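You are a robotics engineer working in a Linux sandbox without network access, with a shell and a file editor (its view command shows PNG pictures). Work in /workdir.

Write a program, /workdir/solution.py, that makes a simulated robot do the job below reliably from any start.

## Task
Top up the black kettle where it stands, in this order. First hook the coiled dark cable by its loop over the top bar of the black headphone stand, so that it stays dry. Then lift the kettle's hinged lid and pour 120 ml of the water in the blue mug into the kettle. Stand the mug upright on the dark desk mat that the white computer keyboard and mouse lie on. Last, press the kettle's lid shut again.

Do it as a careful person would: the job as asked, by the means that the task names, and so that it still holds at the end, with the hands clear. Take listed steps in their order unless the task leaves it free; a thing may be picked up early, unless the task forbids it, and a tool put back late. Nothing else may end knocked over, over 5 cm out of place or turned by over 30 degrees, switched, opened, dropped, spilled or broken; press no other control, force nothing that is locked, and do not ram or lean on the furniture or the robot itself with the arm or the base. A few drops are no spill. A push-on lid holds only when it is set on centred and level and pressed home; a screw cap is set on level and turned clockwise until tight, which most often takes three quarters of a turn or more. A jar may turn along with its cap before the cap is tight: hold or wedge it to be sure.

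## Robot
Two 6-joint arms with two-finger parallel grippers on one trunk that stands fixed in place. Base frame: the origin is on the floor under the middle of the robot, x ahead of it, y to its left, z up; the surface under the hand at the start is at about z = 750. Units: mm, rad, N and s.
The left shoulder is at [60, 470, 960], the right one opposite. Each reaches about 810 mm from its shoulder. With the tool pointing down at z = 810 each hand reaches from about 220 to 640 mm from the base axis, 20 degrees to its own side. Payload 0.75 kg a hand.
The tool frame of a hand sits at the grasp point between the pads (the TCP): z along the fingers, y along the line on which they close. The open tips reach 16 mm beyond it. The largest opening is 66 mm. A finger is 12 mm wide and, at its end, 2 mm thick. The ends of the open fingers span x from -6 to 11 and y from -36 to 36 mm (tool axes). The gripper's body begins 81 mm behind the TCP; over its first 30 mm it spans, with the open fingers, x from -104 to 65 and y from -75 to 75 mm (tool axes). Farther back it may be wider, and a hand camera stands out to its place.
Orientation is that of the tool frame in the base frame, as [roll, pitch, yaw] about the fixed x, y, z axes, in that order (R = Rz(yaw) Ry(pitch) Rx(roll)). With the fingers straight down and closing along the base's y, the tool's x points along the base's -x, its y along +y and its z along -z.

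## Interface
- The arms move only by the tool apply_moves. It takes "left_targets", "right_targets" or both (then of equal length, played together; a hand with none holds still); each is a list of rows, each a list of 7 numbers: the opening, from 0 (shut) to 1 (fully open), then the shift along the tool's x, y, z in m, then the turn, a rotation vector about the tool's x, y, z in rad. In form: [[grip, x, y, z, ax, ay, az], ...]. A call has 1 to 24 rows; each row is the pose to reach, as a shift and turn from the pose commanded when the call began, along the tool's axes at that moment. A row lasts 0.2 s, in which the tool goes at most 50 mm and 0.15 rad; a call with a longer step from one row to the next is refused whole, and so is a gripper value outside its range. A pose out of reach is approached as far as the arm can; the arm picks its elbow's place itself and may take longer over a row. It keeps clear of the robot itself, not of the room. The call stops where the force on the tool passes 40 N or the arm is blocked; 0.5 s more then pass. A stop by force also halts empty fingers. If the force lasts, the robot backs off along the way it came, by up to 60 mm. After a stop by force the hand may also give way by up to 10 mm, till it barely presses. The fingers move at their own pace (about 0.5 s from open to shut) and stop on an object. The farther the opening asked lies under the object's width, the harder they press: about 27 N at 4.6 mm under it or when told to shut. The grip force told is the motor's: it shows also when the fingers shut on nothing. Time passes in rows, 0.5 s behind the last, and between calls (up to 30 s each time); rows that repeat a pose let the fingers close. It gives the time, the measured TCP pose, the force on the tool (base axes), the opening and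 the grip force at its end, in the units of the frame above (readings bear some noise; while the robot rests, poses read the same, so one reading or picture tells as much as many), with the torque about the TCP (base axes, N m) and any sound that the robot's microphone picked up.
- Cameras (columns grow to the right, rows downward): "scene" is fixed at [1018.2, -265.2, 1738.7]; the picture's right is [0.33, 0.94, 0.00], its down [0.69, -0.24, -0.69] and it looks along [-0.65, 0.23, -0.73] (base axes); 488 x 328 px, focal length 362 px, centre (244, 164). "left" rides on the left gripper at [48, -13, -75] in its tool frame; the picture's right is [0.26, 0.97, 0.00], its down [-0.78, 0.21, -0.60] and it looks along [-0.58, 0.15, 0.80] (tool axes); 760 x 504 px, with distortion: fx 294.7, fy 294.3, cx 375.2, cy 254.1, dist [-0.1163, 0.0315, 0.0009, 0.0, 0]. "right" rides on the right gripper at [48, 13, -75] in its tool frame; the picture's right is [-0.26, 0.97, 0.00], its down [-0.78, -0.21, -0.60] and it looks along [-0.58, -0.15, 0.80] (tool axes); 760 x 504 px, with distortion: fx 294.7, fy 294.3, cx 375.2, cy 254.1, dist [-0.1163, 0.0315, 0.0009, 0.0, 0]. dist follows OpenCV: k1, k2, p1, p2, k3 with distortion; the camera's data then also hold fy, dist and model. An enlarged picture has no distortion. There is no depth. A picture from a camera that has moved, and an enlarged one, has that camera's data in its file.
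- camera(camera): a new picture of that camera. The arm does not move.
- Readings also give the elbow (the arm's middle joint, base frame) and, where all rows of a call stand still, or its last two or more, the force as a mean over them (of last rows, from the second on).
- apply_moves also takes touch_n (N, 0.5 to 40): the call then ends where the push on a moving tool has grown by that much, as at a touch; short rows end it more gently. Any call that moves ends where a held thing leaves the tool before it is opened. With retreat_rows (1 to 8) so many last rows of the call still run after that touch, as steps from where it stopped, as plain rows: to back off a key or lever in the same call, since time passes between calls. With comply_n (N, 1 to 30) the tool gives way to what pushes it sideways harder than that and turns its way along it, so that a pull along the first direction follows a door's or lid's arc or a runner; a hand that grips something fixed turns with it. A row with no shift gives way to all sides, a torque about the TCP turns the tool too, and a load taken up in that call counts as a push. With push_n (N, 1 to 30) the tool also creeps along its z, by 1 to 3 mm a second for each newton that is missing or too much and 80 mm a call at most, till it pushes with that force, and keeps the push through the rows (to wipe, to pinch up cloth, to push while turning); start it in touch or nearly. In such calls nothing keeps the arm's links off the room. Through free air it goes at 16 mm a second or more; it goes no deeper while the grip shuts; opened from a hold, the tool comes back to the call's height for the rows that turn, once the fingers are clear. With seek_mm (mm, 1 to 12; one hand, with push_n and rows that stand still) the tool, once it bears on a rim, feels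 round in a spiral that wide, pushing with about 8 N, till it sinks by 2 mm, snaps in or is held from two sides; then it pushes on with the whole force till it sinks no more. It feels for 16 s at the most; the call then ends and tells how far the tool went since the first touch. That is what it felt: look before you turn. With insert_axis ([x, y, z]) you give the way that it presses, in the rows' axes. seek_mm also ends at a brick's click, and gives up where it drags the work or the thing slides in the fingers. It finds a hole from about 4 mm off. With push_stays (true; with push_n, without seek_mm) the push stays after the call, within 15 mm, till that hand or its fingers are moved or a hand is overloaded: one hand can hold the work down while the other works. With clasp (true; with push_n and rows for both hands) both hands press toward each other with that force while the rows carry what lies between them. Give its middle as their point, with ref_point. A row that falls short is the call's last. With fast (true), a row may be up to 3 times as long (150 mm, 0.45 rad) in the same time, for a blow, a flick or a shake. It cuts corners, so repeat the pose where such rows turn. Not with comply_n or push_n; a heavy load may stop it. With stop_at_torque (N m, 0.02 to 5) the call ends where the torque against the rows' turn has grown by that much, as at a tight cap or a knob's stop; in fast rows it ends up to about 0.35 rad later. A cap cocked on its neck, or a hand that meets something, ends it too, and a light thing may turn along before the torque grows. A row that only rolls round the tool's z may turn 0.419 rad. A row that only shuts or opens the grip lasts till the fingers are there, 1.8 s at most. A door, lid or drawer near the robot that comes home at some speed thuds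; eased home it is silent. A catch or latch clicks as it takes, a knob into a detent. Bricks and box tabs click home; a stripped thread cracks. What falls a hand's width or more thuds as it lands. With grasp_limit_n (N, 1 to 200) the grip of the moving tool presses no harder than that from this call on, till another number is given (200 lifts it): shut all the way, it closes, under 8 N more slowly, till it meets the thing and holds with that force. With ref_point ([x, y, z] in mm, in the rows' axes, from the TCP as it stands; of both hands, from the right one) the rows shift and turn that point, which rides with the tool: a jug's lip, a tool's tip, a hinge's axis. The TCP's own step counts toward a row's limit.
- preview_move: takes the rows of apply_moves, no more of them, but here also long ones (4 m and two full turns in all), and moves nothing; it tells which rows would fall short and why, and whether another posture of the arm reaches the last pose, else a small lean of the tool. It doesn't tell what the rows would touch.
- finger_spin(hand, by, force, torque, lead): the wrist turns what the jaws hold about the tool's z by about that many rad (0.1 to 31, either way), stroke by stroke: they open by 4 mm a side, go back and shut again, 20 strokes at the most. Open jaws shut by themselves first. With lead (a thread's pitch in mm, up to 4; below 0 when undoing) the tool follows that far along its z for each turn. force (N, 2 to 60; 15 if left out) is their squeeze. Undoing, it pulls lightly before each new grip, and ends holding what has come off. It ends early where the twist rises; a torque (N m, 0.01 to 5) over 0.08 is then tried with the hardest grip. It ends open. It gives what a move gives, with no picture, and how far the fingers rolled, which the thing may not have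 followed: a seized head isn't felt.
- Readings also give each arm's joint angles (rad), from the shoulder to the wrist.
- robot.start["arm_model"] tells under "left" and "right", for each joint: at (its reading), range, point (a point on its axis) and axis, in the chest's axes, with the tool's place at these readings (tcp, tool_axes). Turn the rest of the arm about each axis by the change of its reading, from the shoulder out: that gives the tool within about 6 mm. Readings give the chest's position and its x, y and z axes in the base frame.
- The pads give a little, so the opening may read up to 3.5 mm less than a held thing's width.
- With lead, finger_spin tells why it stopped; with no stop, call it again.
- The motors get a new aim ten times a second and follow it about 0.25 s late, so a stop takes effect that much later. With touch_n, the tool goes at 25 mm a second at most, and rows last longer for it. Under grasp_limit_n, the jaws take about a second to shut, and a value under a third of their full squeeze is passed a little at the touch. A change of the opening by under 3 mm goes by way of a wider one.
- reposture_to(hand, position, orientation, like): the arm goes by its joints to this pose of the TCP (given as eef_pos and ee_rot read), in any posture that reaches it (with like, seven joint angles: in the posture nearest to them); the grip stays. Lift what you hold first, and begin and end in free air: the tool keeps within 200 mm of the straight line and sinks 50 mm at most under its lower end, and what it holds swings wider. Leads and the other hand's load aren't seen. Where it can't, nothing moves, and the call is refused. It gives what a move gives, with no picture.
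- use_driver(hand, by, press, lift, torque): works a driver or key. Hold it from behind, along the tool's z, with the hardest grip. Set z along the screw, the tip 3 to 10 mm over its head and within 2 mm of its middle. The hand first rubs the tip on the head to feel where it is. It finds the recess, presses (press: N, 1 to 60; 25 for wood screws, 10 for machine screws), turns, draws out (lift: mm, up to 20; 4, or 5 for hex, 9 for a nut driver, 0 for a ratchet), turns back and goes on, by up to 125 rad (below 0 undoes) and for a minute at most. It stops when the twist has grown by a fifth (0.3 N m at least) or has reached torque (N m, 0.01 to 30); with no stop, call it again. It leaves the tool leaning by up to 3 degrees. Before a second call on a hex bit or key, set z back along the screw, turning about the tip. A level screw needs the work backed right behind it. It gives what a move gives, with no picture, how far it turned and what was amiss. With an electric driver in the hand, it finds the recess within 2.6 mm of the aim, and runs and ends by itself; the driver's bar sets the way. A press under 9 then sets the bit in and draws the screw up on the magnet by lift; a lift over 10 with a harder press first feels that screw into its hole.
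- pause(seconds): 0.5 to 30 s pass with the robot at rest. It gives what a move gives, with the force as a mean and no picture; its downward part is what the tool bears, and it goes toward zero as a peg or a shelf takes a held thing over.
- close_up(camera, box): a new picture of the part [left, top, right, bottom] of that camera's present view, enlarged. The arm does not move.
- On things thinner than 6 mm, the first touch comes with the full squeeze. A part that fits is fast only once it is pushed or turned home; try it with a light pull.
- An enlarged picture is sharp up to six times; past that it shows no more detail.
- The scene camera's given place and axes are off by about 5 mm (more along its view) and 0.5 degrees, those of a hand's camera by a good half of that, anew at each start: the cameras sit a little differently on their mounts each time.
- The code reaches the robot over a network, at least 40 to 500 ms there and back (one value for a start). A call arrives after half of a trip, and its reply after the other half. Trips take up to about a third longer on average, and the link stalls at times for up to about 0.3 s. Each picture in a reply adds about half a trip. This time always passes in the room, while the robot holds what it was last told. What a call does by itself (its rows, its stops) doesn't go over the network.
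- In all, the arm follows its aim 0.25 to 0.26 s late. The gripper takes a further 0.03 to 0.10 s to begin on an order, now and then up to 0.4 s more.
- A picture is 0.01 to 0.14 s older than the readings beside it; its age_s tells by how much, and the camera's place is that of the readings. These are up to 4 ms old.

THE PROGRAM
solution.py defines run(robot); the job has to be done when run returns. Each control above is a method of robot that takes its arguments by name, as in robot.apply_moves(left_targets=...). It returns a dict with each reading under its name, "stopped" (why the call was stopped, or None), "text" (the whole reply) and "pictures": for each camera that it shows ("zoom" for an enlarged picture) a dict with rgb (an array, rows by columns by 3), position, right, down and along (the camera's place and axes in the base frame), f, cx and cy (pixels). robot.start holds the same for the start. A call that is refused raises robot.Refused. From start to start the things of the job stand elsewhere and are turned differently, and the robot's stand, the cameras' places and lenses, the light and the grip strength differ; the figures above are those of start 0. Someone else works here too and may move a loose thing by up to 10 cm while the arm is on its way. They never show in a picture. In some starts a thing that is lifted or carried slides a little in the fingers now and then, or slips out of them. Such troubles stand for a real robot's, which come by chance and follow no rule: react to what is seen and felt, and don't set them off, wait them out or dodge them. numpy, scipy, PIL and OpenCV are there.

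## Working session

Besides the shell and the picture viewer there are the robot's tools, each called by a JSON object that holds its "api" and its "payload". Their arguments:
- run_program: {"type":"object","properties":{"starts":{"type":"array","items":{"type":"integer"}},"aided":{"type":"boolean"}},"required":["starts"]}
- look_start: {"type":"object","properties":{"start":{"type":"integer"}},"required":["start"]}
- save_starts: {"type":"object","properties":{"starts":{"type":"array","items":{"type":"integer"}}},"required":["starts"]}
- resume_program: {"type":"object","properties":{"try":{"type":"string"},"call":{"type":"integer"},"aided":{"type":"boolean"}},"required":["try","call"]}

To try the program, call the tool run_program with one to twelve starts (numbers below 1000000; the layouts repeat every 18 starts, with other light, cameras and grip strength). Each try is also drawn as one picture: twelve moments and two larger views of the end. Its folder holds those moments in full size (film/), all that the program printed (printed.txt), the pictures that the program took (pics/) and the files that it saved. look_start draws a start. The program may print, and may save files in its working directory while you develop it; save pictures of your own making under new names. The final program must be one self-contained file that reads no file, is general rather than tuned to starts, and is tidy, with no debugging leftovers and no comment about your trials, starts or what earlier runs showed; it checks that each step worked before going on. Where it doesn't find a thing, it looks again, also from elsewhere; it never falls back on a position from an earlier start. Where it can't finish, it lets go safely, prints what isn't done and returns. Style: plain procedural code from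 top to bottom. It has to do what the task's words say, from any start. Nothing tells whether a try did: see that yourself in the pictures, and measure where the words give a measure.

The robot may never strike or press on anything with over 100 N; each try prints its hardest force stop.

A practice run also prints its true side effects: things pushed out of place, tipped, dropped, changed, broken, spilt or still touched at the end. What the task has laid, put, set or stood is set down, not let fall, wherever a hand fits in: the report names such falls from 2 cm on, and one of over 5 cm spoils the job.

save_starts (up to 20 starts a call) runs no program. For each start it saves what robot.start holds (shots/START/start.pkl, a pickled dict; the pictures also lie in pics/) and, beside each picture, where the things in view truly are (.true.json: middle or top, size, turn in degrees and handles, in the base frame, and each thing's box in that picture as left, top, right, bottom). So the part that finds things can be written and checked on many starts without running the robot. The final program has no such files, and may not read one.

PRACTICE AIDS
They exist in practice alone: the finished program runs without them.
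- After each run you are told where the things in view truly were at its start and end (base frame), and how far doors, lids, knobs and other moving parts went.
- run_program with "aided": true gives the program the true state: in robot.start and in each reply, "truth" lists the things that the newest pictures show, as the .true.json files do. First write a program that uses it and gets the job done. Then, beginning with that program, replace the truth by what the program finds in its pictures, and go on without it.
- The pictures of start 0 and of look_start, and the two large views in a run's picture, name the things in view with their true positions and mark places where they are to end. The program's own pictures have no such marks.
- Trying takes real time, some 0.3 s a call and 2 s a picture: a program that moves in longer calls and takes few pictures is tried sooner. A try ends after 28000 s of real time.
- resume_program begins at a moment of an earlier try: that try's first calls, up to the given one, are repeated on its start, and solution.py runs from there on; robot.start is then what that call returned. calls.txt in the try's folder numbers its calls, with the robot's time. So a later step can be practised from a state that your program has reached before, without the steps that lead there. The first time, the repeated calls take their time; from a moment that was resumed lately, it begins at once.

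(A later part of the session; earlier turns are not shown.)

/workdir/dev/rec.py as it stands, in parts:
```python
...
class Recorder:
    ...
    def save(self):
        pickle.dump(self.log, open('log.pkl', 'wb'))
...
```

View /workdir/runs/057_start416/film.png

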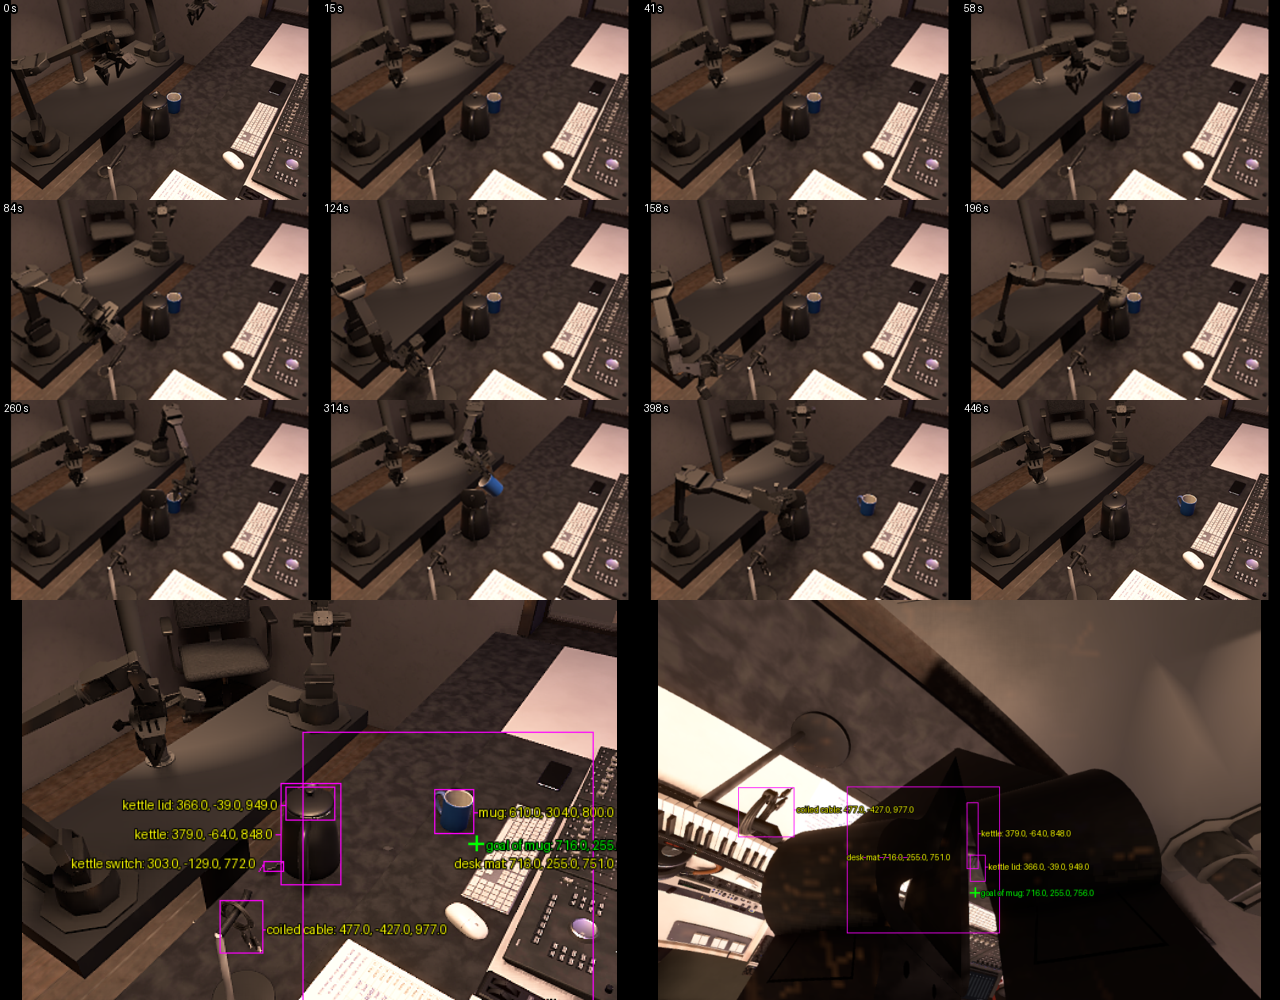

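View /workdir/pics/ends_056_057.png

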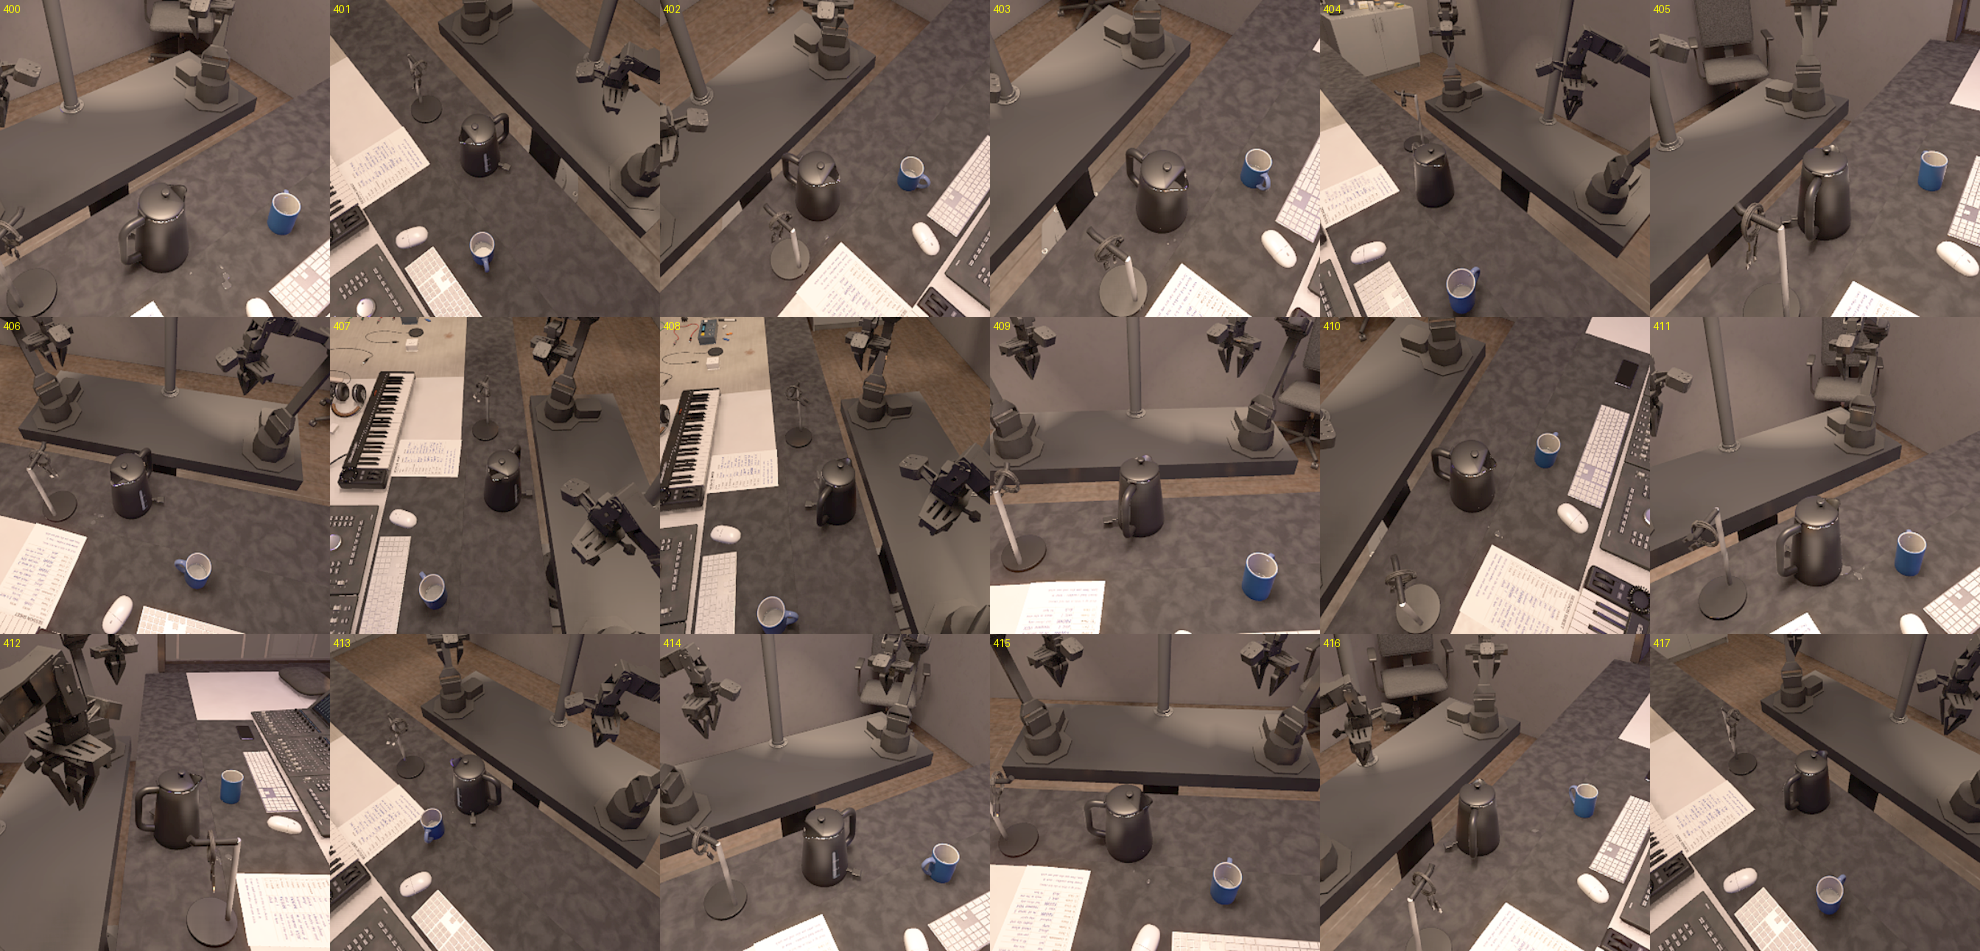

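```bash
cd /workdir; cut -c1-170 runs/057_start416/calls.txt | sed -n '1,170p'
```

```text
1 0.9 s reposture_to
2 4.1 s apply_moves
3 5.2 s reposture_to
4 8.5 s apply_moves
5 8.8 s camera
6 9.2 s close_up
7 9.7 s close_up
8 10.2 s close_up
9 10.7 s close_up
10 11.2 s close_up
11 11.6 s close_up
12 12.1 s close_up
13 14.7 s apply_moves
14 15.1 s camera
15 21.0 s apply_moves
16 21.3 s camera
17 27.4 s apply_moves
18 29.3 s apply_moves
19 29.6 s camera
20 34.8 s apply_moves
21 35.1 s camera
22 40.7 s apply_moves
23 45.5 s apply_moves
24 45.8 s camera
25 51.5 s apply_moves
26 51.8 s camera
27 56.1 s apply_moves
28 58.4 s apply_moves
29 58.6 s camera
30 64.5 s apply_moves
31 64.8 s camera
32 71.4 s apply_moves
33 73.3 s apply_moves
34 73.6 s camera
35 78.7 s apply_moves
36 79.0 s camera
37 84.3 s apply_moves
38 89.2 s apply_moves
39 89.5 s camera
40 95.1 s apply_moves
41 95.5 s camera
42 99.6 s apply_moves
43 124.1 s apply_moves
44 124.4 s camera
45 127.1 s apply_moves
46 127.4 s camera
47 129.7 s apply_moves
48 130.8 s apply_moves
49 131.9 s reposture_to
50 134.7 s apply_moves
51 135.1 s camera
52 140.3 s apply_moves
53 144.9 s apply_moves
54 145.2 s camera
55 147.9 s apply_moves
56 148.2 s camera
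57 152.1 s apply_moves
58 154.6 s apply_moves
59 158.0 s apply_moves
60 162.2 s apply_moves
61 165.8 s apply_moves
62 166.1 s camera
63 172.5 s apply_moves
64 173.8 s apply_moves
65 175.2 s apply_moves
66 179.4 s apply_moves
67 183.4 s apply_moves
68 183.8 s camera
69 186.1 s apply_moves
70 186.4 s camera
71 188.7 s apply_moves
72 192.1 s apply_moves
73 196.2 s apply_moves
74 200.2 s apply_moves
75 204.3 s apply_moves
76 207.0 s apply_moves
77 209.6 s apply_moves
78 213.8 s apply_moves
79 217.2 s apply_moves
80 217.6 s camera
81 222.7 s apply_moves
82 226.2 s apply_moves
83 226.6 s camera
84 227.2 s close_up
85 231.2 s apply_moves
86 246.8 s apply_moves
87 247.1 s camera
88 253.0 s apply_moves
89 254.2 s apply_moves
90 254.6 s camera
91 257.5 s apply_moves
92 257.8 s camera
93 260.3 s apply_moves
94 261.9 s apply_moves
95 264.3 s apply_moves
96 264.7 s camera
97 265.2 s close_up
98 267.5 s apply_moves
99 267.8 s camera
100 268.4 s close_up
101 273.5 s apply_moves
102 277.9 s apply_moves
103 282.4 s apply_moves
104 286.8 s apply_moves
105 291.2 s apply_moves
106 295.7 s apply_moves
107 296.0 s camera
108 296.4 s close_up
109 297.1 s close_up
110 301.4 s apply_moves
111 305.0 s apply_moves
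112 305.4 s camera
113 305.8 s close_up
114 306.5 s close_up
115 308.2 s apply_moves
116 310.5 s pause
117 313.7 s apply_moves
118 315.4 s apply_moves
119 315.7 s camera
120 316.2 s close_up
121 316.9 s close_up
122 318.6 s apply_moves
123 320.9 s pause
124 324.7 s apply_moves
125 329.7 s apply_moves
126 334.3 s apply_moves
127 339.1 s apply_moves
128 343.7 s apply_moves
129 348.4 s apply_moves
130 353.0 s apply_moves
131 357.7 s apply_moves
132 362.3 s apply_moves
133 362.6 s camera
134 363.2 s close_up
135 366.7 s apply_moves
136 367.1 s camera
137 367.6 s close_up
138 372.8 s apply_moves
139 374.5 s apply_moves
140 378.1 s apply_moves
141 382.3 s apply_moves
142 382.6 s camera
143 383.2 s close_up
144 387.7 s apply_moves
145 391.8 s apply_moves
146 397.5 s apply_moves
147 399.7 s apply_moves
148 400.0 s camera
149 402.4 s apply_moves
150 402.8 s camera
151 405.0 s apply_moves
152 408.3 s apply_moves
153 413.4 s apply_moves
154 418.4 s apply_moves
155 420.8 s apply_moves
156 423.4 s apply_moves
157 425.5 s apply_moves
158 425.8 s camera
159 428.3 s apply_moves
160 428.6 s camera
161 430.3 s apply_moves
162 432.9 s apply_moves
163 435.5 s apply_moves
164 437.2 s apply_moves
165 437.5 s camera
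166 441.9 s apply_moves
167 445.9 s apply_moves
```

```bash
cd /workdir; python3 - <<'E'
from PIL import Image, ImageDraw
import glob
spec={'400':(200,255),'401':(235,185),'403':(80,225),'411':(195,250)}
M=Image.new('RGB',(4*440,2*440))
for i,(s,(x,y)) in enumerate(spec.items()):
    fs=sorted(glob.glob(f'runs/056_start{s}/film/*.png'))
    for j,f in enumerate([fs[0],fs[-1]]):
        im=Image.open(f).convert('RGB'); w,h=im.size
        cx=w*.15+x/330*w*.7; cy=y/317*h
        t=im.crop((int(cx-75),int(cy-75),int(cx+75),int(cy+75))).resize((440,440),Image.LANCZOS).point(lambda v:int(255*(v/255)**0.6))
        ImageDraw.Draw(t).text((3,3),s+' '+f.split('/')[-1],fill=(255,255,0))
        M.paste(t,(i*440,j*440))
M.save('pics/drops_zoom.png')
E
cat dev/drops.py; ls dev; grep -n "ml" runs/055_start334/printed.txt | head -20
```

```text
from u import *
ims, labels = [], []
for pat in sys.argv[1:]:
  for d in sorted(glob.glob(f'/workdir/runs/{pat}*')):
    best = None
    for f in sorted(glob.glob(d + '/pics/*zoom.json')):
        j = json.load(open(f))
        if j['position'][2] > 1400 and int(os.path.basename(f)[:3]) > 100:
            prev = f.replace(os.path.basename(f)[:3], '%03d' % (int(os.path.basename(f)[:3]) - 1))
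            if os.path.exists(prev) and json.load(open(prev))['position'][2] > 1400: best = f
    if best: ims.append(cv2.imread(best.replace('.json', '.png'))[..., ::-1]); labels.append(d.split('start')[-1])
show(ims, 4, 0.55, 0.8, labels=labels)
__pycache__
a.out
aim.py
b.out
build.sh
common.py
drops.py
dump.py
e1.py
e2.py
e3.py
e4.py
e5.py
e6.py
e7.py
e_now.py
ed.py
go.sh
holds.py
inhand.py
kin.py
last2.py
lay.py
mont.py
moved.py
old3
old4
old5
old6
old7
old_p8.txt
p1_arm.py
p2_calib.py
p3_things.py
p4_plan.py
p5_look.py
p6_cable.py
p7_lid.py
p8_mug.py
p9_run.py
pr.sh
probe10.py
probe11.py
probe12.py
probe6.py
probe7.py
probe8.py
probe9.py
pud.py
pv.py
rec.py
reg_003_start4.pkl
reg_003_start7.pkl
sh.py
side0.pkl
side1.pkl
sol.py
sol_044.py
sol_046.py
sol_056.py
sol_old.py
sv.py
t1.py
t10.py
t100.py
t101.py
t102.py
t103.py
t104.py
t105.py
t106.py
t107.py
t108.py
t109.py
t11.py
t110.py
t111.py
t112.py
t113.py
t114.py
t115.py
t116.py
t12.py
t120.py
t121.py
t122.py
t123.py
t13.py
t14.py
t15.py
t16.py
t17.py
t18.py
t19.py
t2.py
t20.py
t21.py
t22.py
t23.py
t24.py
t25.py
t26.py
t27.py
t28.py
t29.py
t3.py
t30.py
t31.py
t32.py
t33.py
t34.py
t35.py
t36.py
t37.py
t38.py
t39.py
t4.py
t40.py
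t41.py
t42.py
t43.py
t44.py
t45.py
t46.py
t47.py
t48.py
t49.py
t5.py
t50.py
t51.py
t52.py
t53.py
t6.py
t60.py
t61.py
t62.py
t63.py
t64.py
t65.py
t66.py
t67.py
t68.py
t69.py
t7.py
t70.py
t71.py
t72.py
t73.py
t74.py
t75.py
t76.py
t77.py
t78.py
t8.py
t80.py
t81.py
t82.py
t83.py
t84.py
t85.py
t86.py
t87.py
t88.py
t89.py
t9.py
t90.py
t91.py
t92.py
t93.py
t94.py
t94_0.npy
t94_1.npy
t94b.py
t95.py
t96.py
t97.py
t98.py
t99.py
tl.py
u.py
vis.py
x.py
x1.py
x2.py
1:poured 118 ml
```

View /workdir/pics/drops_zoom.png

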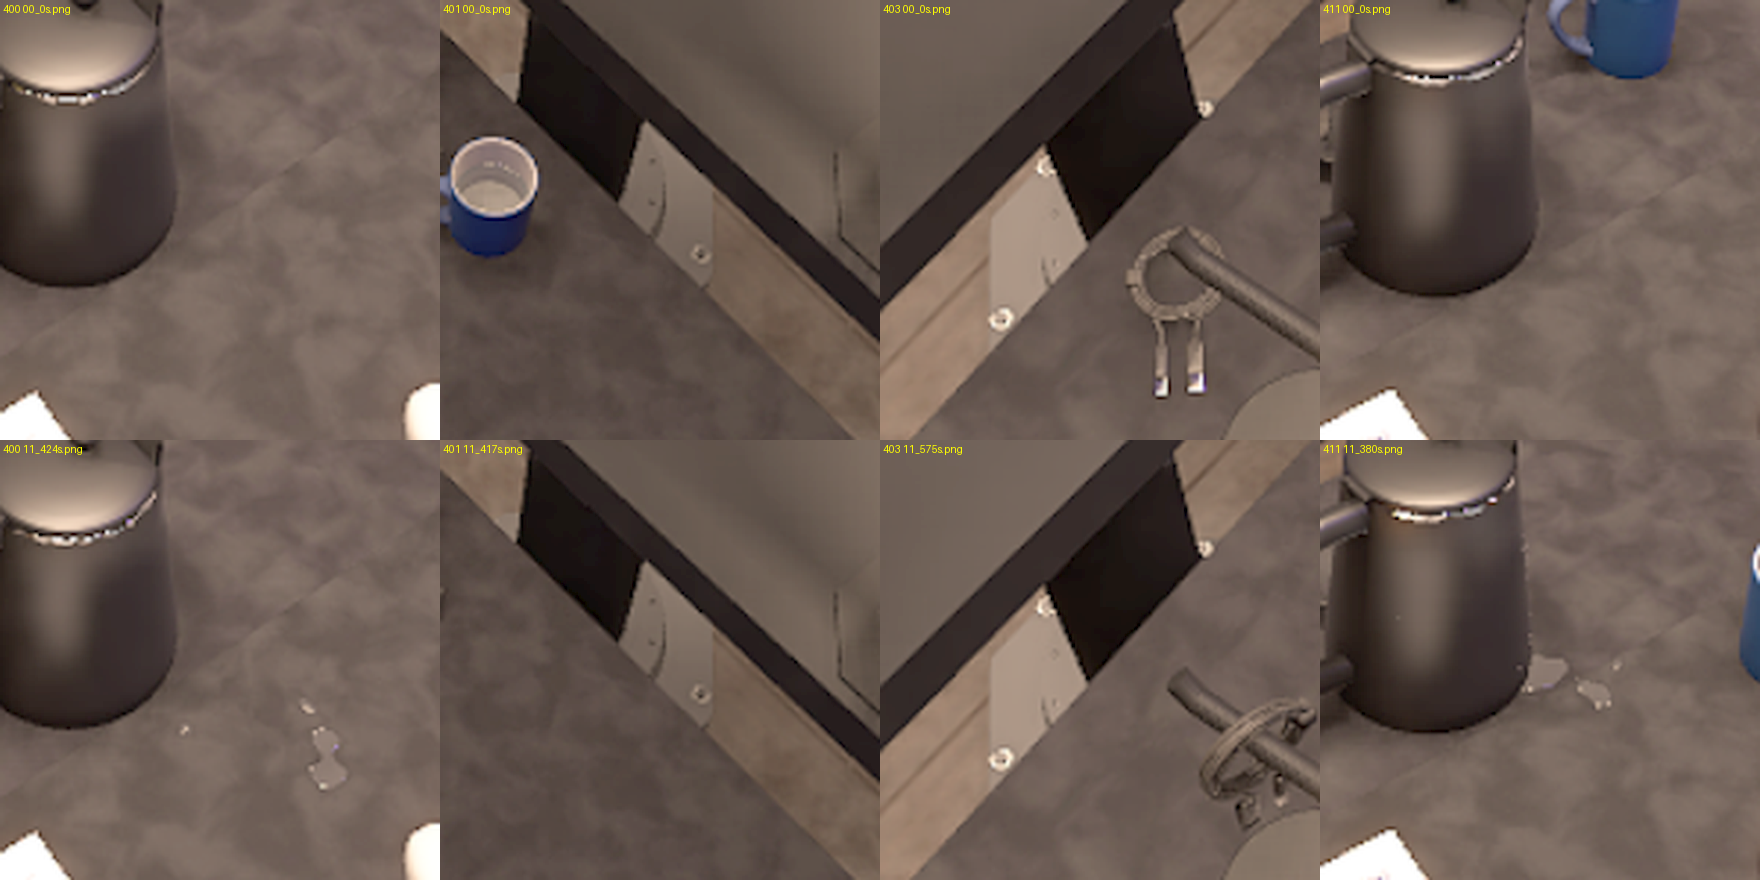

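```bash
cd /workdir; python3 -m py_compile solution.py && echo compiles; cmp solution.py runs/057_start417/solution.py && echo "same as last run"; grep -nE "^(import|from) " solution.py; grep -nEi "\bopen\(|pickle|imwrite|imread|np\.(load|save)|truth|true\.json|debug|trial|start [0-9]|TODO" solution.py; grep -n "print(" solution.py
```

```text
compiles
same as last run
7:from itertools import product
8:from types import SimpleNamespace
10:import cv2
11:import numpy as np
12:from scipy import ndimage
13:from scipy.spatial.transform import Rotation
2013:            print(f"poured {poured:.0f} ml")
2058:            print(f"{error}; not done: " + ", ".join(words for _, words in steps[number:] if words))
2061:        print("done")
2066:            print(f"the {arm.hand} hand stays where it is: {error}")
```

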